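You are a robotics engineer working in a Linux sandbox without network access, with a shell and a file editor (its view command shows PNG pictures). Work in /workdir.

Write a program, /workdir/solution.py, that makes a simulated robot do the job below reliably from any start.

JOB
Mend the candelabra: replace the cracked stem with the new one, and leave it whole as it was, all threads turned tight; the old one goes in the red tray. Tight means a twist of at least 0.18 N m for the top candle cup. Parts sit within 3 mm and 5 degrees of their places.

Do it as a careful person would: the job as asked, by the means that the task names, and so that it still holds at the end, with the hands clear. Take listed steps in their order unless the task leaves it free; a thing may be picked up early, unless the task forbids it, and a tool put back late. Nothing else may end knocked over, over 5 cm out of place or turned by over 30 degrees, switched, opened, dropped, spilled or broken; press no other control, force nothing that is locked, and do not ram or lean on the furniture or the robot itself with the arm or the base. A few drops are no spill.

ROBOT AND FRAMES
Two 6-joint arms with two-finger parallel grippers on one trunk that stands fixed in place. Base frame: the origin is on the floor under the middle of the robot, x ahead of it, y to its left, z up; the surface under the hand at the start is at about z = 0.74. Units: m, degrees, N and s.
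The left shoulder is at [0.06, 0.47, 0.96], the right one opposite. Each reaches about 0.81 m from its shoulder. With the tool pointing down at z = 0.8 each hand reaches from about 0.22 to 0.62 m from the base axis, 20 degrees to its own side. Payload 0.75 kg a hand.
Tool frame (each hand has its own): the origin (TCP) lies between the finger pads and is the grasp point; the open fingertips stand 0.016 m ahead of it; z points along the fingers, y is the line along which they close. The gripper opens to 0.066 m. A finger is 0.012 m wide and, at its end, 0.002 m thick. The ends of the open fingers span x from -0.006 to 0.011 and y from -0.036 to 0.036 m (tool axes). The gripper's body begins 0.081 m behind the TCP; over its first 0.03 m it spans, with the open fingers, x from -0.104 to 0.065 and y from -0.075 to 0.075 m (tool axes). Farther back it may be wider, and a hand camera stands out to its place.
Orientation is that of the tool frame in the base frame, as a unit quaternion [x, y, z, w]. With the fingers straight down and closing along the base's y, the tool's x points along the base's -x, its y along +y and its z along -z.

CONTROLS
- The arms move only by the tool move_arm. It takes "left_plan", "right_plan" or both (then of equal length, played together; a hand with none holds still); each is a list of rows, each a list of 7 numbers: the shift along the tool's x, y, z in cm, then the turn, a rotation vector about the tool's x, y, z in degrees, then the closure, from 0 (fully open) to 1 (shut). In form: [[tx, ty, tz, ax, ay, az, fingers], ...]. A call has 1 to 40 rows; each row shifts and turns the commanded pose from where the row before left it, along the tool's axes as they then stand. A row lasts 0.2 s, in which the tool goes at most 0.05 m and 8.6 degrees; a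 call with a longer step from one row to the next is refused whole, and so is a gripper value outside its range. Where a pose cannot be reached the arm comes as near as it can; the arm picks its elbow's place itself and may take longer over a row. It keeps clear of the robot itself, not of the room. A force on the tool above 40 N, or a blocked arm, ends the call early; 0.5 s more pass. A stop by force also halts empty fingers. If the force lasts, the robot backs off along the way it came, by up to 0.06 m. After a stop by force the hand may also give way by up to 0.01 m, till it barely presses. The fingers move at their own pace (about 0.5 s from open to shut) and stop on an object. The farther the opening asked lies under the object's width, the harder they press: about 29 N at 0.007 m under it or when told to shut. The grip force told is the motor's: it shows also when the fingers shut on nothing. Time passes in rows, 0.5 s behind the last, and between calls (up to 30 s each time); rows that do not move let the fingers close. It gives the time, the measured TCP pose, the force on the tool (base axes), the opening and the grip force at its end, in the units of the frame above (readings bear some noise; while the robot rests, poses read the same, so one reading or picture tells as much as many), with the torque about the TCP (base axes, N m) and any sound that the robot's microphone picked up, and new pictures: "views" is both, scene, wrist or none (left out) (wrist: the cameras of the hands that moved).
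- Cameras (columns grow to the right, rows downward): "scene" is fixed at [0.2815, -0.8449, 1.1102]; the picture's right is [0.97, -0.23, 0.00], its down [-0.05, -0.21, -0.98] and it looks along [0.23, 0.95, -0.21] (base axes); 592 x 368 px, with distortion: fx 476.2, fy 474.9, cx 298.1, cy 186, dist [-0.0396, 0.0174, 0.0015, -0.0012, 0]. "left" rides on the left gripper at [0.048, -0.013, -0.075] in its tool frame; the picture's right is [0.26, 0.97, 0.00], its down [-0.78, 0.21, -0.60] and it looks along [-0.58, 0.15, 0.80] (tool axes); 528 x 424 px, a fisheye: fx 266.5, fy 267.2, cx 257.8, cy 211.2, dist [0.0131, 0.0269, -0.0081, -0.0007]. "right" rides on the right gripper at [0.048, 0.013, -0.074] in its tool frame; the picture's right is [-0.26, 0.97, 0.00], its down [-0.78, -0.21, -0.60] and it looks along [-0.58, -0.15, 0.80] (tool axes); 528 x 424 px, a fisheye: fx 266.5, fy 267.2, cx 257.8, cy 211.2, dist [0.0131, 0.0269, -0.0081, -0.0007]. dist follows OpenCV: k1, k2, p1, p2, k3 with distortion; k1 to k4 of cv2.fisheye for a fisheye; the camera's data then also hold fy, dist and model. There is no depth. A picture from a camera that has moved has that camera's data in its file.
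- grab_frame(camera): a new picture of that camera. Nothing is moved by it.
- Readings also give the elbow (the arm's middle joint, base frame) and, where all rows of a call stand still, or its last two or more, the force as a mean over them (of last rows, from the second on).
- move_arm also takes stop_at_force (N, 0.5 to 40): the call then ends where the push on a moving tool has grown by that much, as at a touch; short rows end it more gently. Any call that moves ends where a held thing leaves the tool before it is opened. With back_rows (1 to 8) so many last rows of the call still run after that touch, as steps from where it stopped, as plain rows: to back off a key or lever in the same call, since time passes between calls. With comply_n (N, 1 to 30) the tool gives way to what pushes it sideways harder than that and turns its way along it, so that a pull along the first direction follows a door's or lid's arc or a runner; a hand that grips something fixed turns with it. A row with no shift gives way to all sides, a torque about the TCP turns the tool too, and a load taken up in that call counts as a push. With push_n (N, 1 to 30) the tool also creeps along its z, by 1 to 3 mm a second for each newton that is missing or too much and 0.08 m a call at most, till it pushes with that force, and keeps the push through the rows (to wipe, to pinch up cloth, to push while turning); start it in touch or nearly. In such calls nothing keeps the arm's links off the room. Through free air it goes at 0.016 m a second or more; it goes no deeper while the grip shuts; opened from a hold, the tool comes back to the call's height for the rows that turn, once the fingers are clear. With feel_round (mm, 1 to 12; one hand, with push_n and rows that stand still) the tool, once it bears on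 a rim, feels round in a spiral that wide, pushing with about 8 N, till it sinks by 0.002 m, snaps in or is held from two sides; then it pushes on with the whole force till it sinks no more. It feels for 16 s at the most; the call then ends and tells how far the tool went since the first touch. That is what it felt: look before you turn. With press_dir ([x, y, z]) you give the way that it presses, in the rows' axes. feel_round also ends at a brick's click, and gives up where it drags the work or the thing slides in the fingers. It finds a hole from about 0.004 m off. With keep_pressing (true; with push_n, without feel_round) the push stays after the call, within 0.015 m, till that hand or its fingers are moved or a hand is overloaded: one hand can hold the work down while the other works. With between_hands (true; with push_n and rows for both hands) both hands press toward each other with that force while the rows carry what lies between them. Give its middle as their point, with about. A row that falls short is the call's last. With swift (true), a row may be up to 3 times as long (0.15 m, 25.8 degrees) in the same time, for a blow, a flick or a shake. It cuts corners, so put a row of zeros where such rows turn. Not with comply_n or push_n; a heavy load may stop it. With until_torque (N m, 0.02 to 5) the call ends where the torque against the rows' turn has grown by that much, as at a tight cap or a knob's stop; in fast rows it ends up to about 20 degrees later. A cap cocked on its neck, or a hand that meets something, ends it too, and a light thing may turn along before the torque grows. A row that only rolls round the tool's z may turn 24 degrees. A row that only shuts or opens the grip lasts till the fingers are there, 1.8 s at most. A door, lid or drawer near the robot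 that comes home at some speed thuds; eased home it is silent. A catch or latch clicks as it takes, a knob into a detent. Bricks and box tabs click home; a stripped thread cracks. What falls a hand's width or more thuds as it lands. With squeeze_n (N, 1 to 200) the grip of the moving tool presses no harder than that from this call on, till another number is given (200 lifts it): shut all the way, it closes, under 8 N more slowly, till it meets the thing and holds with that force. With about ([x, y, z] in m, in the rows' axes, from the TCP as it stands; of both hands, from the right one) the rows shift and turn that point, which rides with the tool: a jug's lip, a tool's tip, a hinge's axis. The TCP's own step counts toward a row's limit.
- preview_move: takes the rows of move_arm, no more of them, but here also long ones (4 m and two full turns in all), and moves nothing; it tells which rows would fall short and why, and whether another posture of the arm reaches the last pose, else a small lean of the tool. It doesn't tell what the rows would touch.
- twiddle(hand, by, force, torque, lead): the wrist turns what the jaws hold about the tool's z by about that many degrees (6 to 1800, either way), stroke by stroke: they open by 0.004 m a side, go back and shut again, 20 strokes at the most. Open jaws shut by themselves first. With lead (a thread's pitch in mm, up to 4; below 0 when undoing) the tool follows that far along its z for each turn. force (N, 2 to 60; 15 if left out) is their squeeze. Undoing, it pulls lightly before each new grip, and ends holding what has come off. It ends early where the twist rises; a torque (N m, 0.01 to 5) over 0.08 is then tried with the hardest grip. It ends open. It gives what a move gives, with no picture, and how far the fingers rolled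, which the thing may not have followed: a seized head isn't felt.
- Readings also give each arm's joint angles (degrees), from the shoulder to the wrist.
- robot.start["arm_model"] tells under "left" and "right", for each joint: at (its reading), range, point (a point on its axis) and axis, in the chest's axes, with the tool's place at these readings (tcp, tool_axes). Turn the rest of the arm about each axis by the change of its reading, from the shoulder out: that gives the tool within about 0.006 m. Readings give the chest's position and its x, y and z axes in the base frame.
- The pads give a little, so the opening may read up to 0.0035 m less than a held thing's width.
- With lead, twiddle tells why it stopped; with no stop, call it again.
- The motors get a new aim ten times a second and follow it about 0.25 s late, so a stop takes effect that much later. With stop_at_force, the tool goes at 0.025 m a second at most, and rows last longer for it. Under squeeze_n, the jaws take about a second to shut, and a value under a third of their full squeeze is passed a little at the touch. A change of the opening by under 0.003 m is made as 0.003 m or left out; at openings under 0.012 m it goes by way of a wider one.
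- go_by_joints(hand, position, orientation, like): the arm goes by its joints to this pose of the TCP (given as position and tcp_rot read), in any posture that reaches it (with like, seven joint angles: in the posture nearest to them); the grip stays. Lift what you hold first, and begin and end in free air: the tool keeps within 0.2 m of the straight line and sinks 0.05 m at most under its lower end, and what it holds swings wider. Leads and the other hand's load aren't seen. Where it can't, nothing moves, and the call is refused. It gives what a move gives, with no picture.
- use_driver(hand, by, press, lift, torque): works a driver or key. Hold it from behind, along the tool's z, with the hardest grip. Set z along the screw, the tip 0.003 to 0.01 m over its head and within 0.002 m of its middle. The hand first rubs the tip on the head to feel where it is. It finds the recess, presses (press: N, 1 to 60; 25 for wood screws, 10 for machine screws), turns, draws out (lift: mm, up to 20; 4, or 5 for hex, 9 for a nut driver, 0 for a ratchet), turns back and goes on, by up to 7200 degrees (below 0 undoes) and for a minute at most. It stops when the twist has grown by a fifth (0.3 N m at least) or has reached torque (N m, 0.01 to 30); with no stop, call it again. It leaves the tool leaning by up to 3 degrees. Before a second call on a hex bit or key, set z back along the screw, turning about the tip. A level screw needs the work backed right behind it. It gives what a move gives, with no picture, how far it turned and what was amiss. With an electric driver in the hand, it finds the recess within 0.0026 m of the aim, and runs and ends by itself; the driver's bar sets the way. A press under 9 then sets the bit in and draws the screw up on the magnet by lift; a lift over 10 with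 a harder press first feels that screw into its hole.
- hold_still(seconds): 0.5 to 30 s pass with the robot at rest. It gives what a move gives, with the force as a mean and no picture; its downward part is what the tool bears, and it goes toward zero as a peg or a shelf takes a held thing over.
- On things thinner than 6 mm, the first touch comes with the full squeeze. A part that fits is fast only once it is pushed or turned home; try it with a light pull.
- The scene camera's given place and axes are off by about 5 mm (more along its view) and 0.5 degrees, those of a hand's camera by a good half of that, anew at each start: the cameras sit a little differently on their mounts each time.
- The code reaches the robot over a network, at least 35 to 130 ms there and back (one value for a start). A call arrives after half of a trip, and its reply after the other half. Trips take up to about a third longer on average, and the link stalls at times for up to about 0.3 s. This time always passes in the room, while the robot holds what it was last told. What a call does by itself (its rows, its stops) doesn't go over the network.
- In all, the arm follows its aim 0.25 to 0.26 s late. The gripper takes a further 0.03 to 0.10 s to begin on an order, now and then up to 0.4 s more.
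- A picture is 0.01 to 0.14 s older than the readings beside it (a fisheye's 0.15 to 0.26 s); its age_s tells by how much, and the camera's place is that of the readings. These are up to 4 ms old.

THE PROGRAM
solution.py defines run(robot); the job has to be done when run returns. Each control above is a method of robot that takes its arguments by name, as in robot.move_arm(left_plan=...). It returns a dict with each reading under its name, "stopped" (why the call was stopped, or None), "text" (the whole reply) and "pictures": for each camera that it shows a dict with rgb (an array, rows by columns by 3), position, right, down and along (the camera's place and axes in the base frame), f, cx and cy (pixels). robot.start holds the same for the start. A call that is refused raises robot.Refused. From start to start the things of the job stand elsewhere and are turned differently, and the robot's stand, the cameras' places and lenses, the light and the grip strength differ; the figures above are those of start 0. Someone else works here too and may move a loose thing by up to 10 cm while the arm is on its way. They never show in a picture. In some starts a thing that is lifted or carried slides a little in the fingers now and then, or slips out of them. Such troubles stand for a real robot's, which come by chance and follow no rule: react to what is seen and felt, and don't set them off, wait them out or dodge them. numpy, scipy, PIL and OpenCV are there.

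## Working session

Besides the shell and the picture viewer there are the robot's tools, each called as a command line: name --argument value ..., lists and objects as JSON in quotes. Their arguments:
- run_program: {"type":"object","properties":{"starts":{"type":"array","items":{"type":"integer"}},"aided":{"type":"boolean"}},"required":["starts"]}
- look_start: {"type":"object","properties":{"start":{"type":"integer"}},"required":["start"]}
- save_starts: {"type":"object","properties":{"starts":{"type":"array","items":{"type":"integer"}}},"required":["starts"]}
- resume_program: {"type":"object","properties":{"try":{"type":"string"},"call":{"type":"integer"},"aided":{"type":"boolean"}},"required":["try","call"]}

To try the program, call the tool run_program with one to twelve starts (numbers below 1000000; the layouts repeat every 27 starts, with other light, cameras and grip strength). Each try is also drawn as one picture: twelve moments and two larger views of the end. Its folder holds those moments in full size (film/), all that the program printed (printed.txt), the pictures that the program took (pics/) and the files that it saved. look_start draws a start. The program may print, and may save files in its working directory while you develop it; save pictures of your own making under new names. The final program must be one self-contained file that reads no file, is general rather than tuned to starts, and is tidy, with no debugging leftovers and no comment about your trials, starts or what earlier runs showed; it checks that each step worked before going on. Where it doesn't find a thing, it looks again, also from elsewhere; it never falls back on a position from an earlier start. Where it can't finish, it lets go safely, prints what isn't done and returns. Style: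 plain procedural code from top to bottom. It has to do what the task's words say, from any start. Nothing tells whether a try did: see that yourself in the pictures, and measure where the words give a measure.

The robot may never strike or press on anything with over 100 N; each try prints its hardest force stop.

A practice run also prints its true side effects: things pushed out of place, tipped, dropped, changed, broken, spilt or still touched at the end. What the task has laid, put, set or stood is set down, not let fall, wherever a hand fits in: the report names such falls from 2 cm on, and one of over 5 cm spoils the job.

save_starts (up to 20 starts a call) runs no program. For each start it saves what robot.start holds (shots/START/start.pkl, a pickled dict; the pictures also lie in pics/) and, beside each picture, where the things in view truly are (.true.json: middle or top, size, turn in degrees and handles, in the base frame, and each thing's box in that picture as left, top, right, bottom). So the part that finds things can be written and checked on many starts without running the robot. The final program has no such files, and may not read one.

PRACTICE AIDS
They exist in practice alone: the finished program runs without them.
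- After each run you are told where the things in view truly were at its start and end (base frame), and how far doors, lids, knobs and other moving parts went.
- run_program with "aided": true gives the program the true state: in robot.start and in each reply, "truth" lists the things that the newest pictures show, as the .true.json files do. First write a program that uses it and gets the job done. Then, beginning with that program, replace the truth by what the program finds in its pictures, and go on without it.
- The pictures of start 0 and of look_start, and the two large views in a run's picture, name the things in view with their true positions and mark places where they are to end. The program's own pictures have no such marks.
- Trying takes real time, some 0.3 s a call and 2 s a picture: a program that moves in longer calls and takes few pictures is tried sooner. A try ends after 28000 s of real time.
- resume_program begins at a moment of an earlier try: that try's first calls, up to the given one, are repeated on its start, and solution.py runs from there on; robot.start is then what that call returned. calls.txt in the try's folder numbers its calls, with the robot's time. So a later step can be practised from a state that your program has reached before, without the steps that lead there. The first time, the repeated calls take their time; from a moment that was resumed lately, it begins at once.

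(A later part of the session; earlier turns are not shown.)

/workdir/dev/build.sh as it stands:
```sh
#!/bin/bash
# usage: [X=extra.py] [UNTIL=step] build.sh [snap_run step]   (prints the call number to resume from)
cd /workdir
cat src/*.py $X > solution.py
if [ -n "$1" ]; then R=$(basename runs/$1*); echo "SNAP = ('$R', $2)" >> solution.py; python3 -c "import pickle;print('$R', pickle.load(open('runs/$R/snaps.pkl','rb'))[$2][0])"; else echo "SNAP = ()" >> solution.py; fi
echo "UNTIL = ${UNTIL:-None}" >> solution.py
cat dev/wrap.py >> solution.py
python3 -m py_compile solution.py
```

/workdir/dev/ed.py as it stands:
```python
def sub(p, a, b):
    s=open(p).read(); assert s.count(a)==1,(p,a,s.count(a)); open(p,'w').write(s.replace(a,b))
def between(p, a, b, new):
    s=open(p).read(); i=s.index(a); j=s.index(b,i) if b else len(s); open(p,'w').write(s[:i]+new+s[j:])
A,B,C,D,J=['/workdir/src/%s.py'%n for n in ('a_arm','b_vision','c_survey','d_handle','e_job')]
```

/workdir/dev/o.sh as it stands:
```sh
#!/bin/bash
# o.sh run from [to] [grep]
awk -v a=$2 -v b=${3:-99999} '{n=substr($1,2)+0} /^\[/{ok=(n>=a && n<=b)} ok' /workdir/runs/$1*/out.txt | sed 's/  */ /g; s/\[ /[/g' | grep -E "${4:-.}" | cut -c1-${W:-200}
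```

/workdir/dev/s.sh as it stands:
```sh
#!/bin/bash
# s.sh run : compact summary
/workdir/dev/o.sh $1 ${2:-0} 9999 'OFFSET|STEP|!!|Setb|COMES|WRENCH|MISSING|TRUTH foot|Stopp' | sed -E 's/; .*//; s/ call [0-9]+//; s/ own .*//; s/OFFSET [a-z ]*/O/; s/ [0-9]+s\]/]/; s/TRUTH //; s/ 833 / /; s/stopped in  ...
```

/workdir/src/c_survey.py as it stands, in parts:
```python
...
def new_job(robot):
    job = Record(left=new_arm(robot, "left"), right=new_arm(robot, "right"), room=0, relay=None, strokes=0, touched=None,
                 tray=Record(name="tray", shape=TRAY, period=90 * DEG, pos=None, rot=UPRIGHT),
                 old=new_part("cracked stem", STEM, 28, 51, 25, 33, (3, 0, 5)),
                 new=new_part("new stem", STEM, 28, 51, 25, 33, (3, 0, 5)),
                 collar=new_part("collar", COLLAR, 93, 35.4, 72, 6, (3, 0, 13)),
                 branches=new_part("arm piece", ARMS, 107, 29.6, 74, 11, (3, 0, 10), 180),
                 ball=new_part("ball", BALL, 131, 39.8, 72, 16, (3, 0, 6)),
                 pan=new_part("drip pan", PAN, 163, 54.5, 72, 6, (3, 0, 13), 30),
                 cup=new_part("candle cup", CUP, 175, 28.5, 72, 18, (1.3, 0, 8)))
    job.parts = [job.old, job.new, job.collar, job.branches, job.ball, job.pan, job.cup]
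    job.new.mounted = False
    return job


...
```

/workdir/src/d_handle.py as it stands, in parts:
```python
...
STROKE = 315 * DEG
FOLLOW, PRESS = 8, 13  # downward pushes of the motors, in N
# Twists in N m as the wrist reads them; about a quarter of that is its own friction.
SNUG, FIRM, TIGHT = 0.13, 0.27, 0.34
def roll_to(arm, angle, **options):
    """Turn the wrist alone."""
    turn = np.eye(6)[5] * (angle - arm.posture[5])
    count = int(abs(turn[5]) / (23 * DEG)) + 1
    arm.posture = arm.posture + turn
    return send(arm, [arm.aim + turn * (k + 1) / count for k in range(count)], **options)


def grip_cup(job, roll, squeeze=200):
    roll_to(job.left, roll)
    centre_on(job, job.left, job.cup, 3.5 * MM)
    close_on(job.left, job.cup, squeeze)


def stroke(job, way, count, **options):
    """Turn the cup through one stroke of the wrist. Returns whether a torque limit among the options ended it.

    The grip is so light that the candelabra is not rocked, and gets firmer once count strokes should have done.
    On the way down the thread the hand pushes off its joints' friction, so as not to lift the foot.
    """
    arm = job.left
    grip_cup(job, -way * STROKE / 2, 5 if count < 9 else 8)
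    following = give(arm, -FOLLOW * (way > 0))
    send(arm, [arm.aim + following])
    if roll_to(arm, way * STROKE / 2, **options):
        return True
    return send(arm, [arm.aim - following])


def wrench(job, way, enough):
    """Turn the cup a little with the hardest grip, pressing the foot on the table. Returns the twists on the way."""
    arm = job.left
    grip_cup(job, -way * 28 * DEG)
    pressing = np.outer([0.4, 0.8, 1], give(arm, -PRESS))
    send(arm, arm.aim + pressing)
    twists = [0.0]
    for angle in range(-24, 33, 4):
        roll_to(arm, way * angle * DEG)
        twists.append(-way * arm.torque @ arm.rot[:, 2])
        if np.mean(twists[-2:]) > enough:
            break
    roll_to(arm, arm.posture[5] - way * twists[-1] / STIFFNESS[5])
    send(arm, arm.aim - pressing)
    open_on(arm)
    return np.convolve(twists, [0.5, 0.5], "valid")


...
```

run_program --starts '[144,145,127,111,137,148,150,154,157,161]' --aided true

```text
start 144: the program ran to its end; ended at 1106 s after 615 calls; force stops 0; side effects: none; picture: runs/037_start144/film.png
truly, at the start (base frame, m): candelabra foot middle [0.493, 0.131, 0.833], turned -9.0 degrees; new stem middle [0.484, 0.275, 0.773], turned -109.0 degrees; brass collar middle [0.493, 0.131, 0.84], turned -9.0 degrees; brass arm piece middle [0.493, 0.131, 0.87], turned -9.0 degrees; white china ball middle [0.493, 0.131, 0.887], turned -9.0 degrees; brass drip pan middle [0.493, 0.131, 0.909], turned -9.0 degrees; top candle cup middle [0.493, 0.131, 0.933], turned -9.0 degrees; cracked stem middle [0.493, 0.131, 0.8], turned -9.0 degrees; scrap tray top [0.449, -0.097, 0.744], turned -85.0 degrees; red tray middle [0.449, -0.097, 0.754], turned -85.0 degrees; cedar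 block middle [0.295, -0.385, 0.779], turned -73.0 degrees; brush middle [0.37, -0.385, 0.784], turned -88.0 degrees; folded grey shorts middle [0.336, -0.382, 0.763], turned -89.0 degrees; folded black shorts middle [0.323, -0.392, 0.747], turned -91.0 degrees; cedar ring middle [0.335, 0.555, 0.79], turned -81.0 degrees
truly, at the end (base frame, m): candelabra foot middle [0.494, 0.135, 0.833], turned -8.0 degrees; new stem middle [0.494, 0.134, 0.8], turned -133.0 degrees; brass collar middle [0.494, 0.134, 0.84], turned -8.0 degrees; brass arm piece middle [0.494, 0.134, 0.87], turned -8.0 degrees; white china ball middle [0.494, 0.134, 0.887], turned -8.0 degrees; brass drip pan middle [0.494, 0.134, 0.909], turned -8.0 degrees; top candle cup middle [0.494, 0.135, 0.933], turned -166.0 degrees; cracked stem middle [0.451, -0.096, 0.776], turned -33.0 degrees; scrap tray top [0.449, -0.097, 0.744], turned -85.0 degrees; brush middle [0.37, -0.385, 0.784], turned -88.0 degrees; folded grey shorts middle [0.336, -0.382, 0.763], turned -89.0 degrees; green t-shirt middle [0.57, -0.351, 0.776], its own corners (two of the hem, then the upper outer ends) [[0.491, -0.355, 0.745], [0.563, -0.347, 0.745], [0.619, -0.449, 0.745], [0.515, -0.274, 0.745]], the middle of its top edge [0.654, -0.374, 0.749], 21% lying open; folded black shorts middle [0.323, -0.392, 0.747], turned -91.0 degrees; white tray middle [0.567, -0.36, 0.765], turned -90.0 degrees; red tray middle [0.449, -0.097, 0.754], turned -85.0 degrees; cedar ring middle [0.335, 0.555, 0.79], turned -81.0 degrees
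Setback: the candle cup slid in the fingers.
The candle cup is tight: the wrist read 0.34 N m.
The candelabra is mended.
 real 1773 s cpu 144

start 145: the program ran to its end; ended at 995 s after 531 calls; force stops 0; side effects: none; picture: runs/037_start145/film.png
truly, at the start (base frame, m): candelabra foot middle [0.42, 0.086, 0.833], turned 59.0 degrees; new stem middle [0.552, 0.37, 0.773], turned -81.0 degrees; brass collar middle [0.42, 0.086, 0.84], turned 59.0 degrees; brass arm piece middle [0.42, 0.086, 0.87], turned 59.0 degrees; white china ball middle [0.42, 0.086, 0.887], turned 59.0 degrees; brass drip pan middle [0.42, 0.086, 0.909], turned 59.0 degrees; top candle cup middle [0.42, 0.086, 0.933], turned 59.0 degrees; cracked stem middle [0.42, 0.086, 0.8], turned 59.0 degrees; scrap tray top [0.565, -0.077, 0.744], turned -87.0 degrees; cedar block middle [0.345, -0.335, 0.779], turned -73.0 degrees; folded grey shorts middle [0.386, -0.332, 0.763], turned -89.0 degrees; brush middle [0.42, -0.335, 0.784], turned -88.0 degrees; folded black shorts middle [0.373, -0.342, 0.747], turned -91.0 degrees; red tray middle [0.565, -0.077, 0.754], turned -87.0 degrees
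truly, at the end (base frame, m): candelabra foot middle [0.418, 0.085, 0.833], turned 57.0 degrees; new stem middle [0.419, 0.084, 0.8], turned -146.0 degrees; brass collar middle [0.419, 0.085, 0.84], turned 56.0 degrees; brass arm piece middle [0.418, 0.084, 0.87], turned 58.0 degrees; white china ball middle [0.418, 0.084, 0.887], turned 56.0 degrees; brass drip pan middle [0.418, 0.084, 0.909], turned 58.0 degrees; top candle cup middle [0.418, 0.085, 0.933], turned -85.0 degrees; cracked stem middle [0.568, -0.075, 0.776], turned 24.0 degrees; scrap tray top [0.565, -0.077, 0.744], turned -87.0 degrees; brush middle [0.42, -0.335, 0.784], turned -88.0 degrees; cedar block middle [0.345, -0.335, 0.779], turned -73.0 degrees; folded grey shorts middle [0.386, -0.332, 0.763], turned -89.0 degrees; folded black shorts middle [0.373, -0.342, 0.747], turned -91.0 degrees; green t-shirt middle [0.62, -0.301, 0.776], its own corners (two of the hem, then the upper outer ends) [[0.541, -0.305, 0.745], [0.613, -0.297, 0.745], [0.669, -0.399, 0.745], [0.565, -0.224, 0.745]], the middle of its top edge [0.704, -0.324, 0.749], 21% lying open; white tray middle [0.617, -0.31, 0.765], turned -90.0 degrees; red tray middle [0.565, -0.077, 0.754], turned -87.0 degrees
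Setback: the cracked stem is not where it was.
The candle cup is tight: the wrist read 0.35 N m.
The candelabra is mended.
 real 1563 s cpu 108

start 127: the program ran to its end; ended at 926 s after 527 calls; force stops 0; side effects: none; picture: runs/037_start127/film.png
truly, at the start (base frame, m): candelabra foot middle [0.482, 0.105, 0.833], turned 12.0 degrees; new stem middle [0.512, 0.32, 0.773], turned -77.0 degrees; brass collar middle [0.482, 0.105, 0.84], turned 12.0 degrees; brass arm piece middle [0.482, 0.105, 0.87], turned 12.0 degrees; white china ball middle [0.482, 0.105, 0.887], turned 12.0 degrees; brass drip pan middle [0.482, 0.105, 0.909], turned 12.0 degrees; top candle cup middle [0.482, 0.105, 0.933], turned 12.0 degrees; cracked stem middle [0.482, 0.105, 0.8], turned 12.0 degrees; scrap tray top [0.456, -0.059, 0.744], turned -89.0 degrees; red tray middle [0.456, -0.059, 0.754], turned -89.0 degrees; cedar block middle [0.295, -0.335, 0.779], turned -73.0 degrees; brush middle [0.37, -0.335, 0.784], turned -88.0 degrees; folded grey shorts middle [0.336, -0.332, 0.763], turned -89.0 degrees; folded black shorts middle [0.323, -0.342, 0.747], turned -91.0 degrees
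truly, at the end (base frame, m): candelabra foot middle [0.48, 0.103, 0.833], turned 8.0 degrees; new stem middle [0.48, 0.103, 0.8], turned -109.0 degrees; brass collar middle [0.481, 0.103, 0.84], turned 8.0 degrees; brass arm piece middle [0.481, 0.103, 0.87], turned 7.0 degrees; white china ball middle [0.481, 0.103, 0.887], turned 7.0 degrees; brass drip pan middle [0.481, 0.103, 0.909], turned 7.0 degrees; top candle cup middle [0.48, 0.103, 0.933], turned -37.0 degrees; cracked stem middle [0.46, -0.056, 0.776], turned -20.0 degrees; scrap tray top [0.456, -0.059, 0.744], turned -89.0 degrees; brush middle [0.37, -0.335, 0.784], turned -88.0 degrees; folded grey shorts middle [0.336, -0.332, 0.763], turned -89.0 degrees; green t-shirt middle [0.57, -0.301, 0.776], its own corners (two of the hem, then the upper outer ends) [[0.491, -0.305, 0.745], [0.563, -0.297, 0.745], [0.619, -0.399, 0.745], [0.515, -0.224, 0.745]], the middle of its top edge [0.654, -0.324, 0.749], 21% lying open; folded black shorts middle [0.323, -0.342, 0.747], turned -91.0 degrees; white tray middle [0.567, -0.31, 0.765], turned -90.0 degrees; red tray middle [0.456, -0.059, 0.754], turned -89.0 degrees; cedar ring middle [0.335, 0.605, 0.79], turned -81.0 degrees
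The candle cup is tight: the wrist read 0.35 N m.
The candelabra is mended.
 real 1545 s cpu 94

start 111: the program ran to its end; ended at 1100 s after 651 calls; force stops 0; side effects: none; picture: runs/037_start111/film.png
truly, at the start (base frame, m): candelabra foot middle [0.462, 0.057, 0.833], turned -29.0 degrees; new stem middle [0.461, 0.222, 0.773], turned -60.0 degrees; brass collar middle [0.462, 0.057, 0.84], turned -29.0 degrees; brass arm piece middle [0.462, 0.057, 0.87], turned -29.0 degrees; white china ball middle [0.462, 0.057, 0.887], turned -29.0 degrees; brass drip pan middle [0.462, 0.057, 0.909], turned -29.0 degrees; top candle cup middle [0.462, 0.057, 0.933], turned -29.0 degrees; cracked stem middle [0.462, 0.057, 0.8], turned -29.0 degrees; scrap tray top [0.424, -0.161, 0.744], turned -103.0 degrees; red tray middle [0.424, -0.161, 0.754], turned -103.0 degrees; cedar ring middle [0.335, 0.505, 0.79], turned -81.0 degrees; folded orange t-shirt middle [0.336, 0.51, 0.771], turned -89.0 degrees
truly, at the end (base frame, m): candelabra foot middle [0.458, 0.053, 0.833], turned -36.0 degrees; new stem middle [0.458, 0.053, 0.8], turned -84.0 degrees; brass collar middle [0.458, 0.052, 0.84], turned -36.0 degrees; brass arm piece middle [0.458, 0.052, 0.87], turned -36.0 degrees; white china ball middle [0.458, 0.052, 0.887], turned -36.0 degrees; brass drip pan middle [0.458, 0.052, 0.909], turned 2.0 degrees; top candle cup middle [0.458, 0.053, 0.933], turned 80.0 degrees; cracked stem middle [0.427, -0.158, 0.776], turned -59.0 degrees; scrap tray top [0.424, -0.16, 0.744], turned -103.0 degrees; brush middle [0.37, -0.435, 0.784], turned -88.0 degrees; red tray middle [0.424, -0.16, 0.754], turned -103.0 degrees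; folded grey shorts middle [0.336, -0.432, 0.763], turned -89.0 degrees; cedar block middle [0.295, -0.435, 0.779], turned -73.0 degrees; green t-shirt middle [0.57, -0.401, 0.776], its own corners (two of the hem, then the upper outer ends) [[0.491, -0.405, 0.745], [0.563, -0.397, 0.745], [0.619, -0.499, 0.745], [0.515, -0.324, 0.745]], the middle of its top edge [0.654, -0.424, 0.749], 21% lying open; folded black shorts middle [0.323, -0.442, 0.747], turned -91.0 degrees; cedar ring middle [0.335, 0.505, 0.79], turned -81.0 degrees
Setback: the candle cup slid in the fingers.
The candle cup is tight: the wrist read 0.34 N m.
The candelabra is mended.
 real 1829 s cpu 109

start 137: the program ran to its end; ended at 1186 s after 650 calls; force stops 0; side effects: none; picture: runs/037_start137/film.png
truly, at the start (base frame, m): candelabra foot middle [0.449, 0.038, 0.833], turned -14.0 degrees; new stem middle [0.484, 0.286, 0.773], turned -74.0 degrees; brass collar middle [0.449, 0.038, 0.84], turned -14.0 degrees; brass arm piece middle [0.449, 0.038, 0.87], turned -14.0 degrees; white china ball middle [0.449, 0.038, 0.887], turned -14.0 degrees; brass drip pan middle [0.449, 0.038, 0.909], turned -14.0 degrees; top candle cup middle [0.449, 0.038, 0.933], turned -14.0 degrees; cracked stem middle [0.449, 0.038, 0.8], turned -14.0 degrees; scrap tray top [0.521, -0.115, 0.744], turned -91.0 degrees; cedar block middle [0.295, -0.385, 0.779], turned -73.0 degrees; brush middle [0.37, -0.385, 0.784], turned -88.0 degrees; red tray middle [0.521, -0.115, 0.754], turned -91.0 degrees; folded grey shorts middle [0.336, -0.382, 0.763], turned -89.0 degrees; folded black shorts middle [0.323, -0.392, 0.747], turned -91.0 degrees
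truly, at the end (base frame, m): candelabra foot middle [0.438, 0.029, 0.833], turned -28.0 degrees; new stem middle [0.437, 0.029, 0.8], turned -110.0 degrees; brass collar middle [0.438, 0.028, 0.84], turned -27.0 degrees; brass arm piece middle [0.438, 0.029, 0.87], turned -27.0 degrees; white china ball middle [0.438, 0.029, 0.887], turned 12.0 degrees; brass drip pan middle [0.438, 0.029, 0.909], turned -24.0 degrees; top candle cup middle [0.438, 0.029, 0.933], turned -123.0 degrees; cracked stem middle [0.521, -0.115, 0.776], turned -40.0 degrees; scrap tray top [0.521, -0.115, 0.744], turned -91.0 degrees; brush middle [0.37, -0.385, 0.784], turned -88.0 degrees; folded grey shorts middle [0.336, -0.382, 0.763], turned -89.0 degrees; cedar block middle [0.295, -0.385, 0.779], turned -73.0 degrees; green t-shirt middle [0.57, -0.351, 0.776], its own corners (two of the hem, then the upper outer ends) [[0.491, -0.355, 0.745], [0.563, -0.347, 0.745], [0.619, -0.449, 0.745], [0.515, -0.274, 0.745]], the middle of its top edge [0.654, -0.374, 0.749], 21% lying open; folded black shorts middle [0.323, -0.392, 0.747], turned -91.0 degrees; white tray middle [0.567, -0.36, 0.765], turned -90.0 degrees; red tray middle [0.521, -0.115, 0.754], turned -91.0 degrees
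Setback: the candle cup slid in the fingers.
The candle cup is tight: the wrist read 0.35 N m.
The candelabra is mended.
 real 1936 s cpu 151

start 148: the program ran to its end; ended at 1007 s after 565 calls; force stops 0; side effects: none; picture: runs/037_start148/film.png
truly, at the start (base frame, m): candelabra foot middle [0.378, -0.008, 0.833], turned -71.0 degrees; new stem middle [0.482, 0.282, 0.773], turned -86.0 degrees; brass collar middle [0.378, -0.008, 0.84], turned -71.0 degrees; brass arm piece middle [0.378, -0.008, 0.87], turned -71.0 degrees; white china ball middle [0.378, -0.008, 0.887], turned -71.0 degrees; brass drip pan middle [0.378, -0.008, 0.909], turned -71.0 degrees; top candle cup middle [0.378, -0.008, 0.933], turned -71.0 degrees; cracked stem middle [0.378, -0.008, 0.8], turned -71.0 degrees; scrap tray top [0.478, -0.161, 0.744], turned -89.0 degrees; red tray middle [0.478, -0.161, 0.754], turned -89.0 degrees; brush middle [0.37, -0.435, 0.784], turned -88.0 degrees; cedar block middle [0.295, -0.435, 0.779], turned -73.0 degrees; folded grey shorts middle [0.336, -0.432, 0.763], turned -89.0 degrees; folded black shorts middle [0.323, -0.442, 0.747], turned -91.0 degrees
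truly, at the end (base frame, m): candelabra foot middle [0.376, -0.011, 0.833], turned -77.0 degrees; new stem middle [0.376, -0.012, 0.8], turned -165.0 degrees; brass collar middle [0.376, -0.012, 0.84], turned -78.0 degrees; brass arm piece middle [0.376, -0.011, 0.87], turned -76.0 degrees; white china ball middle [0.376, -0.011, 0.887], turned -78.0 degrees; brass drip pan middle [0.376, -0.011, 0.909], turned -79.0 degrees; top candle cup middle [0.376, -0.011, 0.933], turned 117.0 degrees; cracked stem middle [0.481, -0.157, 0.776], turned -97.0 degrees; scrap tray top [0.478, -0.161, 0.744], turned -89.0 degrees; brush middle [0.37, -0.435, 0.784], turned -88.0 degrees; red tray middle [0.478, -0.161, 0.754], turned -89.0 degrees; folded grey shorts middle [0.336, -0.432, 0.763], turned -89.0 degrees; cedar block middle [0.295, -0.435, 0.779], turned -73.0 degrees; green t-shirt middle [0.57, -0.401, 0.776], its own corners (two of the hem, then the upper outer ends) [[0.491, -0.405, 0.745], [0.563, -0.397, 0.745], [0.619, -0.499, 0.745], [0.515, -0.324, 0.745]], the middle of its top edge [0.654, -0.424, 0.749], 21% lying open; folded black shorts middle [0.323, -0.442, 0.747], turned -91.0 degrees; cedar ring middle [0.335, 0.505, 0.79], turned -81.0 degrees
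Setback: the candle cup slid in the fingers.
The candle cup is tight: the wrist read 0.42 N m.
The candelabra is mended.
 real 1710 s cpu 119

start 150: the program ran to its end; ended at 1369 s after 749 calls; force stops 0; side effects: none; picture: runs/037_start150/film.png
truly, at the start (base frame, m): candelabra foot middle [0.446, 0.056, 0.833], turned -50.0 degrees; new stem middle [0.473, 0.295, 0.773], turned -109.0 degrees; brass collar middle [0.446, 0.056, 0.84], turned -50.0 degrees; brass arm piece middle [0.446, 0.056, 0.87], turned -50.0 degrees; white china ball middle [0.446, 0.056, 0.887], turned -50.0 degrees; brass drip pan middle [0.446, 0.056, 0.909], turned -50.0 degrees; top candle cup middle [0.446, 0.056, 0.933], turned -50.0 degrees; cracked stem middle [0.446, 0.056, 0.8], turned -50.0 degrees; scrap tray top [0.517, -0.123, 0.744], turned -81.0 degrees; red tray middle [0.517, -0.123, 0.754], turned -81.0 degrees; cedar block middle [0.295, -0.385, 0.779], turned -73.0 degrees; brush middle [0.37, -0.385, 0.784], turned -88.0 degrees; folded grey shorts middle [0.336, -0.382, 0.763], turned -89.0 degrees; cedar ring middle [0.335, 0.555, 0.79], turned -81.0 degrees; folded black shorts middle [0.323, -0.392, 0.747], turned -91.0 degrees
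truly, at the end (base frame, m): candelabra foot middle [0.433, 0.043, 0.833], turned -67.0 degrees; new stem middle [0.433, 0.043, 0.8], turned -141.0 degrees; brass collar middle [0.434, 0.043, 0.84], turned -68.0 degrees; brass arm piece middle [0.434, 0.043, 0.87], turned -65.0 degrees; white china ball middle [0.433, 0.043, 0.887], turned -67.0 degrees; brass drip pan middle [0.434, 0.043, 0.909], turned -73.0 degrees; top candle cup middle [0.433, 0.043, 0.933], turned 127.0 degrees; cracked stem middle [0.523, -0.123, 0.776], turned 77.0 degrees; scrap tray top [0.517, -0.123, 0.744], turned -81.0 degrees; brush middle [0.37, -0.385, 0.784], turned -88.0 degrees; cedar block middle [0.295, -0.385, 0.779], turned -73.0 degrees; folded grey shorts middle [0.336, -0.382, 0.763], turned -89.0 degrees; green t-shirt middle [0.57, -0.351, 0.776], its own corners (two of the hem, then the upper outer ends) [[0.491, -0.355, 0.745], [0.563, -0.347, 0.745], [0.619, -0.449, 0.745], [0.515, -0.274, 0.745]], the middle of its top edge [0.654, -0.374, 0.749], 21% lying open; folded black shorts middle [0.323, -0.392, 0.747], turned -91.0 degrees; white tray middle [0.567, -0.36, 0.765], turned -90.0 degrees; red tray middle [0.517, -0.123, 0.754], turned -81.0 degrees
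Setback: the candle cup slid in the fingers.
The candle cup is tight: the wrist read 0.36 N m.
The candelabra is mended.
 real 2101 s cpu 172

start 154: the program ran to its end; ended at 990 s after 542 calls; force stops 0; side effects: none; picture: runs/037_start154/film.png
truly, at the start (base frame, m): candelabra foot middle [0.482, 0.105, 0.833], turned 12.0 degrees; new stem middle [0.512, 0.32, 0.773], turned -77.0 degrees; brass collar middle [0.482, 0.105, 0.84], turned 12.0 degrees; brass arm piece middle [0.482, 0.105, 0.87], turned 12.0 degrees; white china ball middle [0.482, 0.105, 0.887], turned 12.0 degrees; brass drip pan middle [0.482, 0.105, 0.909], turned 12.0 degrees; top candle cup middle [0.482, 0.105, 0.933], turned 12.0 degrees; cracked stem middle [0.482, 0.105, 0.8], turned 12.0 degrees; scrap tray top [0.456, -0.059, 0.744], turned -89.0 degrees; red tray middle [0.456, -0.059, 0.754], turned -89.0 degrees; cedar block middle [0.295, -0.335, 0.779], turned -73.0 degrees; brush middle [0.37, -0.335, 0.784], turned -88.0 degrees; folded grey shorts middle [0.336, -0.332, 0.763], turned -89.0 degrees; folded black shorts middle [0.323, -0.342, 0.747], turned -91.0 degrees
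truly, at the end (base frame, m): candelabra foot middle [0.479, 0.103, 0.833], turned 7.0 degrees; new stem middle [0.48, 0.103, 0.8], turned -111.0 degrees; brass collar middle [0.48, 0.103, 0.84], turned 7.0 degrees; brass arm piece middle [0.479, 0.103, 0.87], turned 7.0 degrees; white china ball middle [0.479, 0.102, 0.887], turned 7.0 degrees; brass drip pan middle [0.479, 0.102, 0.909], turned 8.0 degrees; top candle cup middle [0.479, 0.103, 0.933], turned -118.0 degrees; cracked stem middle [0.459, -0.055, 0.776], turned -20.0 degrees; scrap tray top [0.456, -0.059, 0.744], turned -89.0 degrees; brush middle [0.37, -0.335, 0.784], turned -88.0 degrees; folded grey shorts middle [0.336, -0.332, 0.763], turned -89.0 degrees; green t-shirt middle [0.57, -0.301, 0.776], its own corners (two of the hem, then the upper outer ends) [[0.491, -0.305, 0.745], [0.563, -0.297, 0.745], [0.619, -0.399, 0.745], [0.515, -0.224, 0.745]], the middle of its top edge [0.654, -0.324, 0.749], 21% lying open; folded black shorts middle [0.323, -0.342, 0.747], turned -91.0 degrees; white tray middle [0.567, -0.31, 0.765], turned -90.0 degrees; red tray middle [0.456, -0.059, 0.754], turned -89.0 degrees; cedar ring middle [0.335, 0.605, 0.79], turned -81.0 degrees
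Setback: the candle cup slid in the fingers.
The candle cup is tight: the wrist read 0.37 N m.
The candelabra is mended.
 real 1642 s cpu 101

start 157: the program ran to its end; ended at 1174 s after 627 calls; force stops 0; side effects: none; picture: runs/037_start157/film.png
truly, at the start (base frame, m): candelabra foot middle [0.477, 0.088, 0.833], turned 10.0 degrees; new stem middle [0.458, 0.296, 0.773], turned -106.0 degrees; brass collar middle [0.477, 0.088, 0.84], turned 10.0 degrees; brass arm piece middle [0.477, 0.088, 0.87], turned 10.0 degrees; white china ball middle [0.477, 0.088, 0.887], turned 10.0 degrees; brass drip pan middle [0.477, 0.088, 0.909], turned 10.0 degrees; top candle cup middle [0.477, 0.088, 0.933], turned 10.0 degrees; cracked stem middle [0.477, 0.088, 0.8], turned 10.0 degrees; scrap tray top [0.464, -0.114, 0.744], turned -62.0 degrees; red tray middle [0.464, -0.114, 0.754], turned -62.0 degrees; cedar block middle [0.295, -0.385, 0.779], turned -73.0 degrees; brush middle [0.37, -0.385, 0.784], turned -88.0 degrees; folded grey shorts middle [0.336, -0.382, 0.763], turned -89.0 degrees; folded black shorts middle [0.323, -0.392, 0.747], turned -91.0 degrees
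truly, at the end (base frame, m): candelabra foot middle [0.47, 0.086, 0.833], turned 3.0 degrees; new stem middle [0.47, 0.085, 0.8], turned -140.0 degrees; brass collar middle [0.47, 0.085, 0.84], turned 2.0 degrees; brass arm piece middle [0.47, 0.085, 0.87], turned 4.0 degrees; white china ball middle [0.47, 0.085, 0.887], turned 4.0 degrees; brass drip pan middle [0.47, 0.085, 0.909], turned 3.0 degrees; top candle cup middle [0.47, 0.086, 0.933], turned -155.0 degrees; cracked stem middle [0.466, -0.113, 0.776], turned -22.0 degrees; scrap tray top [0.464, -0.114, 0.744], turned -62.0 degrees; brush middle [0.37, -0.385, 0.784], turned -88.0 degrees; folded grey shorts middle [0.336, -0.382, 0.763], turned -89.0 degrees; green t-shirt middle [0.57, -0.351, 0.776], its own corners (two of the hem, then the upper outer ends) [[0.491, -0.355, 0.745], [0.563, -0.347, 0.745], [0.619, -0.449, 0.745], [0.515, -0.274, 0.745]], the middle of its top edge [0.654, -0.374, 0.749], 21% lying open; folded black shorts middle [0.323, -0.392, 0.747], turned -91.0 degrees; white tray middle [0.567, -0.36, 0.765], turned -90.0 degrees; red tray middle [0.464, -0.114, 0.754], turned -62.0 degrees; cedar ring middle [0.335, 0.555, 0.79], turned -81.0 degrees
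Setback: the candle cup slid in the fingers.
The candle cup is tight: the wrist read 0.34 N m.
The candelabra is mended.
 real 1861 s cpu 137

start 161: the program ran to its end; ended at 989 s after 565 calls; force stops 0; side effects: none; picture: runs/037_start161/film.png
truly, at the start (base frame, m): candelabra foot middle [0.432, 0.046, 0.833], turned 48.0 degrees; new stem middle [0.503, 0.314, 0.773], turned -52.0 degrees; brass collar middle [0.432, 0.046, 0.84], turned 48.0 degrees; brass arm piece middle [0.432, 0.046, 0.87], turned 48.0 degrees; white china ball middle [0.432, 0.046, 0.887], turned 48.0 degrees; brass drip pan middle [0.432, 0.046, 0.909], turned 48.0 degrees; top candle cup middle [0.432, 0.046, 0.933], turned 48.0 degrees; cracked stem middle [0.432, 0.046, 0.8], turned 48.0 degrees; scrap tray top [0.448, -0.124, 0.744], turned -100.0 degrees; red tray middle [0.448, -0.124, 0.754], turned -100.0 degrees; cedar block middle [0.295, -0.385, 0.779], turned -73.0 degrees; brush middle [0.37, -0.385, 0.784], turned -88.0 degrees; folded grey shorts middle [0.336, -0.382, 0.763], turned -89.0 degrees; folded black shorts middle [0.323, -0.392, 0.747], turned -91.0 degrees
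truly, at the end (base frame, m): candelabra foot middle [0.428, 0.046, 0.833], turned 44.0 degrees; new stem middle [0.428, 0.045, 0.8], turned -90.0 degrees; brass collar middle [0.428, 0.045, 0.84], turned 45.0 degrees; brass arm piece middle [0.428, 0.045, 0.87], turned 45.0 degrees; white china ball middle [0.428, 0.045, 0.887], turned 45.0 degrees; brass drip pan middle [0.428, 0.045, 0.909], turned 45.0 degrees; top candle cup middle [0.428, 0.046, 0.933], turned -81.0 degrees; cracked stem middle [0.453, -0.12, 0.776], turned 21.0 degrees; scrap tray top [0.449, -0.124, 0.744], turned -100.0 degrees; brush middle [0.37, -0.385, 0.784], turned -88.0 degrees; folded grey shorts middle [0.336, -0.382, 0.763], turned -89.0 degrees; green t-shirt middle [0.57, -0.351, 0.776], its own corners (two of the hem, then the upper outer ends) [[0.491, -0.355, 0.745], [0.563, -0.347, 0.745], [0.619, -0.449, 0.745], [0.515, -0.274, 0.745]], the middle of its top edge [0.654, -0.374, 0.749], 21% lying open; folded black shorts middle [0.323, -0.392, 0.747], turned -91.0 degrees; red tray middle [0.449, -0.124, 0.754], turned -100.0 degrees; white tray middle [0.567, -0.36, 0.765], turned -90.0 degrees; cedar ring middle [0.335, 0.555, 0.79], turned -81.0 degrees
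The candle cup is tight: the wrist read 0.36 N m.
The candelabra is mended.
 real 1619 s cpu 99
```

```bash
cd /workdir; n=$(grep -o 'STEP 14 call [0-9]*' runs/037_start154/out.txt | cut -d' ' -f4); W=150 dev/o.sh 037_start154 $n $((n+62)) | grep -v 'brass1 ' | sed -E 's/ tilt.*sc/ sc/; s/ sup.*//; s/; .*//; s/ lag [-0-9.]*//' | cut -c1-100
```

```text
[425 785s] mv l 4 [477. 122.5 991.4] err [0.1 1. -1.4] q [-14. 80. 63.] F [4.5 -3.1 2.4] gap 44.1
[425 785s] STEP 14 call 425 tighten ['candle cup']
[426 788s] mv l 10 [469.6 109.9 1001.1] err [-0.8 -0.5 -1.3] q [0. 92. 0.] F [5.5 -4.5 1.5] gap 65.9
[427 788s] TRUTH foot 483 105 833 y12 t0
[427 788s] fit#234 l brass3 [476.1 106.9 922.7] sc 0.70
[427 788s] fit#235 l brass3 [476.1 107. 922.7] sc 0.71
[428 790s] mv l 2 [475.8 108.3 984.2] err [0.7 0.5 -0.5] q [0. 91. 0.] F [0.1 0. 0.1] gap 65.9
[429 792s] mv l 5 [476.1 107.1 952.5] err [-0.9 0.9 2.8] q [1. 91. 0.] F [-4. 3.6 -1.4] gap 65.9
[430 792s] fit#238 l brass3 [475.3 107.1 924.5] sc 0.69
[431 794s] mv l 1 [476.4 105.4 950.5] err [0.5 -0.7 -0. ] q [1. 91. 0.] F [1.6 -1.1 -0.2] gap 65.9
[432 796s] roll -157.02 [475.7 105.4 946.9] F [5.8 -4.9 0.6] Tr -0.00 gap 65.9
[433 796s] fit#241 l brass3 [477.1 105.2 924.6] sc 0.87
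[434 797s] mv l 1 [476.6 107.5 952.4] err [0.1 1. 1.9] q [1. 90. -157.] F [-1.9 1.2 -0.3] gap 65.9
[435 801s] gap l 0 -> 28.8 [476.1 106.7 952.2]
[437 808s] roll 157.24 [476. 106.4 946.6] F [4.4 -3.7 6. ] Tr 0.05 gap 28.8
[439 809s] gap l 44.5 -> 44.5 [476. 106.8 947. ]
[440 813s] roll -156.83 [476.1 106.7 949.3] F [1.7 -1.6 0. ] Tr 0.04 gap 44.5
[441 813s] TRUTH new 483 105 800 y-106 t0
[441 813s] fit#244 l brass3 [477.1 105.2 924.6] sc 0.86
[442 815s] gap l 0 -> 29.6 [476.3 105.9 950.7]
[444 822s] roll 157.19 [475.7 106.3 945. ] F [3.3 -2.7 1.5] Tr 0.04 gap 28.3
[446 823s] gap l 44.5 -> 44.3 [475.2 106.3 945.4]
[447 827s] roll -157.0 [475.7 106.4 948.4] F [-2.4 2.2 -2.1] Tr 0.01 gap 44.3
[448 827s] TRUTH foot 482 105 833 y11 t0
[448 827s] fit#247 l brass3 [476.6 105.2 923.7] sc 0.87
[449 829s] gap l 0 -> 29.2 [476. 105.6 947.6]
[451 837s] roll 157.01 [475.2 106.2 940.1] F [5.3 -4.7 0.7] Tr 0.05 gap 26.7
[453 838s] gap l 44.5 -> 44.5 [474.5 106.4 942. ]
[454 842s] roll -157.01 [475.6 106. 942.4] F [6.3 -5.4 0.2] Tr 0.01 gap 44.5
[455 842s] TRUTH foot 481 104 833 y10 t0
[455 842s] fit#250 l brass3 [475.5 104.3 922. ] sc 0.84
[456 844s] mv l 1 [474.7 105.9 941.5] err [-0.1 0.7 -6.5] q [1. 90. -157.] F [6.5 -5.5 1.1] gap 44.5
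[457 845s] mv l 1 [474.2 106.9 947.8] err [-0.7 1.5 -0.2] q [1. 90. -157.] F [-0.9 1. -0.6] gap 44.5
[458 846s] mv l 1 [474.9 105.2 946.4] err [0.2 0.1 -1.6] q [1. 90. -157.] F [4.4 -3.2 0.7] gap 44.5
[459 848s] gap l 0 -> 28.1 [474.5 105.3 946.2]
[461 854s] roll 157.07 [474.1 105.6 943.8] F [0.8 0.4 0.3] Tr 0.06 gap 28.1
[463 856s] gap l 44.5 -> 44.1 [474.3 105.1 945.3]
[464 859s] roll -156.91 [473.1 106. 945.5] F [0.8 -1.9 0. ] Tr 0.03 gap 44.1
[465 859s] TRUTH cup 481 104 936 y90 t0
[465 859s] fit#253 l brass3 [475. 104.1 921.1] sc 0.85
[466 861s] mv l 1 [475.3 105.3 949.3] err [0.9 0.1 2.1] q [1. 90. -157.] F [1. -1.5 0.2] gap 44.1
[467 863s] gap l 0 -> 29.2 [474. 106.2 947.5]
[469 867s] roll 156.99 [473.8 105.3 943.9] F [1. -2.6 5.3] Tr 0.04 gap 28.8
[471 869s] gap l 44.5 -> 44.1 [472.9 106. 944.9]
[472 873s] roll -157.25 [473.8 106.2 945.5] F [3.7 -3.1 1.3] Tr 0.02 gap 44.1
[473 873s] TRUTH foot 481 104 833 y9 t0
[473 873s] fit#256 l brass3 [475.2 104.1 920.1] sc 0.84
[474 874s] mv l 1 [474.4 104.7 944. ] err [0.2 -0.1 -2.1] q [1. 90. -157.] F [4.9 -3.5 0.2] gap 44.1
[475 876s] gap l 0 -> 29.2 [473.8 105.9 942.7]
Setback: the candle cup slid in the fingers.
[478 884s] gap r 66.0 -> 65.9 [413.2 -283.5 1061.2]
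[479 885s] mv r 1 [413.5 -283.1 1059.2] err [0.3 -0.8 -0.8] q [-1. 61. 0.] F [-0.1 -0.6 -1.2] gap 65
[480 886s] gap l 66.0 -> 65.5 [471.9 105.5 933.8]
[481 887s] mv l 2 [471. 106.4 996.9] err [-1. 0.9 -3.1] q [1. 91. 157.] F [5.2 -5.3 1.5] gap 65.5
[482 894s] mv l 28 [420.3 439.4 1042.2] err [1.7 0.8 2.2] q [1. 42. 0.] F [0.1 0.9 -2.1] gap 65.5
[483 896s] mv l 8 [261. 289.1 1083. ] err [0.4 -0.1 3. ] q [1. 82. 0.] F [1.8 -1.8 2.2] gap 65.5
[484 896s] TRUTH foot 479 103 833 y8 t0
[485 898s] mv l 5 [229.8 152.1 1065.5] err [0.8 0.1 5.5] q [0. 67. 0.] F [1. -0.7 1.3] gap 65.5
[487 901s] mv l 8 [434.2 332.7 1059.3] err [-1.7 -0.4 -0.7] q [0. 76. 0.] F [0.7 0.1 0. ] gap 65.5
```

```bash
cd /workdir && python3 - <<'EOF'
exec(open('dev/ed.py').read())
sub(C, '(1.3, 0, 8)', '(1.3, 0, 10)')
between(D, 'def stroke(', 'def wrench(', '''def stroke(job, way, count, **options):
    """Turn the cup through one stroke of the wrist. Returns whether a torque limit among the options ended it.

    The grip is so light that the candelabra is not rocked, and gets firmer once count strokes should have done.
    """
    grip_cup(job, -way * STROKE / 2, 5 if count < 9 else 8)
    return roll_to(job.left, way * STROKE / 2, **options)


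''')
sub(D, 'FOLLOW, PRESS = 8, 13  # downward pushes of the motors, in N\n', 'PRESS = 13  # N\n')
EOF
for s in 150 137 157 111; do echo == $s; dev/s.sh 037_start$s | grep -E 'Setb|!! N|MISS' | sed -E 's/\[[0-9]+\] foot [-0-9]+ [-0-9]+ y[-0-9]+ t0 //g' | cut -c1-600; done; grep -c Setback runs/037*/out.txt
```

```text
== 150
[210] STEP 7 discard ['cracked stem'] [240] !! stopped in row 5 (right hand): the held thing left the tool Setback: the cracked stem slipped out. 
[509] STEP 14 tighten ['candle cup'] [533] !!  the held thing left the tool [544] !!  the held thing left the tool Setback: the candle cup slid in the fingers. Setback: the candle cup slid in the fingers. Setback: the candle cup slid in the fingers. [674] !!  the held thing left the tool Setback: the candle cup slid in the fingers. [721] !!  the torque grew by the amount asked [741] WRENCH [0.08 0.16 0.17 0.16 0.17 0.23 0.27 0.3 0.36] 
== 137
[142] STEP 4 put_aside ['ball'] [152] !!  the held thing left the tool Setback: the ball slipped out. 
[480] STEP 14 tighten ['candle cup'] Setback: the candle cup slid in the fingers. [554] !!  the held thing left the tool Setback: the candle cup slid in the fingers. [621] !!  the torque grew by the amount asked [642] WRENCH [0.06 0.14 0.17 0.18 0.19 0.19 0.21 0.22 0.24 0.3 0.35] 
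== 157
[202] STEP 7 discard ['cracked stem'] [221] !! None ["left hand out of reach, approached as far as the arm can: row 3 (row 3: the arm can't take that pose from this posture 
[435] STEP 14 tighten ['candle cup'] [472] !!  the held thing left the tool Setback: the candle cup slid in the fingers. [517] !!  the held thing left the tool Setback: the candle cup slid in the fingers. [553] !!  the held thing left the tool Setback: the candle cup slid in the fingers. [600] !!  the torque grew by the amount asked [619] WRENCH [0.07 0.16 0.18 0.17 0.21 0.26 0.28 0.32 0.34] 
== 111
[468] STEP 14 tighten ['candle cup'] [494] !!  the held thing left the tool [512] !!  the held thing left the tool [554] WRENCH [0.01 0.05 0.08 0.06 0.05 0.05 0.05 0.06 0.07 0.05 0.06 0.08 0.06 0.05 0.04] [561] !!  the held thing left the tool Setback: the candle cup slid in the fingers. [601] !!  the held thing left the tool [622] !!  the torque grew by the amount asked [643] WRENCH [0.07 0.17 0.19 0.18 0.17 0.14 0.17 0.21 0.23 0.29 0.34] 
runs/037_start111/out.txt:1
runs/037_start127/out.txt:0
runs/037_start137/out.txt:3
runs/037_start144/out.txt:2
runs/037_start145/out.txt:1
runs/037_start148/out.txt:1
runs/037_start150/out.txt:5
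runs/037_start154/out.txt:1
runs/037_start157/out.txt:3
runs/037_start161/out.txt:0
```

```bash
cd /workdir && grep -n "1.3, 0, 10\|^PRESS\|count < " src/*.py && W=170 dev/o.sh 037_start137 149 200 'TRUTH|FOUND|Setb|STEP|GRIP|!!|gap l 0' | cut -c1-150; echo; W=170 dev/o.sh 037_start150 236 320 'TRUTH|FOUND|Setb|STEP|GRIP|SPOT|!!' | cut -c1-170
```

```text
src/c_survey.py:179:                 cup=new_part("candle cup", CUP, 175, 28.5, 72, 18, (1.3, 0, 10)))
src/d_handle.py:355:PRESS = 13  # N
src/d_handle.py:379:    grip_cup(job, -way * STROKE / 2, 5 if count < 9 else 8)
src/d_handle.py:461:            if not seated and count < 7:
[151 256s] gap l 0 -> 38.6 [443.3 38.9 893.9]
[152 261s] !! stopped in row 21 (left hand): the held thing left the tool; the commanded pose is now the measured one ['heard: thud', 'stopped in row 
Setback: the ball slipped out.
[159 270s] TRUTH ball 377 303 759 y151 t36
[177 295s] FOUND ball [369. 304. 759.] axis [0.07 0.57 0.82] mounted False sc 0.75
[179 306s] STEP 5 call 179 put_aside ['arm piece']
[187 324s] gap l 0 -> 29.5 [446.3 38.9 866.4]
[191 330s] TRUTH collar 449 39 840 y-13 t0; piece 450 38 870 y-48 t0; stem 449 39 800 y-13 t0
[198 346s] gap l 0 -> 29.5 [442.6 39.9 865.7]
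[200 353s] TRUTH piece 552 147 809 y-34 t0; stem 449 39 801 y-13 t0

[240 439s] !! stopped in row 5 (right hand): the held thing left the tool; the commanded pose is now the measured one ['stopped in row 5 (right hand): the held thing left
Setback: the cracked stem slipped out.
[248 450s] TRUTH stem 353 -47 766 y-120 t90
[266 475s] FOUND cracked stem [358. -51. 765.] axis [0.85 -0.52 -0.04] mounted False sc 0.71
[268 487s] GRIP cracked stem left z [0.4 -0.24 -0.88] y [-0.52 -0.85 -0. ] q [-65. 50. 73. 26. 36. 128.] effort 2.7 crowd 0.0 {'pitch': 0.52, 'tilt': 0.0, 'regrips': 0.0}
[270 496s] FOUND cracked stem [357. -52. 763.] axis [-0.87 0.49 -0.02] mounted False sc 0.80
[270 496s] GRIP cracked stem left z [0.41 -0.24 -0.88] y [-0.49 -0.87 0.01] q [-66. 51. 72. 27. 37. 125.] effort 0.3 crowd 0.0 {'pitch': 0.46, 'tilt': 0.0, 'regrips': 0.0
[275 513s] SPOT left [350. -50.] wanted [350. -55.]
[278 524s] TRUTH stem 345 -47 821 y96 t1
[286 544s] TRUTH stem 348 -48 773 y96 t0
[304 569s] FOUND cracked stem [352. -52. 772.] axis [0. 0. 1.] mounted False sc 0.71
[314 599s] TRUTH stem 522 -124 848 y77 t0
[316 601s] TRUTH stem 521 -124 820 y77 t0
```

```bash
cd /workdir && W=220 dev/o.sh 037_start137 200 440 'ball|Setb|SPOT' | grep -v PLAN | cut -c1-190; dev/build.sh
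```

```text
[223 398s] GRIP ball left z [0.16 0.28 -0.95] y [-0.97 0.24 -0.09] q [-39. 27. 119. 29. 40. -139.] effort 2.2 crowd 0.0 {'pitch': 0.65, 'tilt': 0.0, 'regrips': 0.0}
[225 405s] LYING ball [369. 304. 740.] -> [371. 304. 756.] [0.08 0.53 0.85] sc 0.80
[225 405s] FOUND ball [371. 304. 756.] axis [0.08 0.53 0.85] mounted False sc 0.80
[225 405s] GRIP ball left z [0.11 0.29 -0.95] y [-0.97 0.24 -0.04] q [-38. 29. 117. 26. 43. -135.] effort 0.6 crowd 0.0 {'pitch': 0.7, 'tilt': 0.0, 'regrips': 0.0}
[233 421s] SPOT left [380. 250.] wanted [375. 260.]
[235 430s] TRUTH ball 387 248 806 y39 t0
[243 445s] TRUTH ball 386 248 756 y39 t0
[261 470s] LYING ball [442. 39. 870.] -> [444. 21. 893.] [0. 0. 1.] sc 0.23
[261 470s] LYING ball [380. 250. 740.] -> [378. 250. 756.] [-0.01 0. 1. ] sc 0.72
[261 470s] LYING ball [450. 695. 740.] -> [445. 697. 766.] [0.82 -0.57 0. ] sc 0.24
[261 470s] LYING ball [335. -465. 740.] -> [333. -456. 752.] [0. 0. 1.] sc 0.30
[261 470s] LYING ball [170. 310. 740.] -> [162. 328. 762.] [-0.46 -0.89 0. ] sc 0.20
[261 470s] LYING ball [245. -440. 740.] -> [244. -448. 751.] [-0.86 0.12 0.5 ] sc 0.28
[261 470s] FOUND ball [378. 250. 756.] axis [0. 0. 1.] mounted False sc 0.72
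[401 750s] STEP 11 call 401 mount ['ball']
[411 768s] TRUTH ball 450 39 991 y26 t1
[414 775s] TRUTH ball 449 40 945 y26 t1
[414 775s] OFFSET ball [0.3 -1.1 -5.3] across -0.9 own [1.2 -2. -5.7]
[421 782s] TRUTH ball 449 39 931 y26 t2
[421 782s] OFFSET ball [0.8 -0.5 9.4] across -0.9 own [1.6 -1.2 8.8]
[428 795s] TRUTH ball 449 38 887 y26 t0
```

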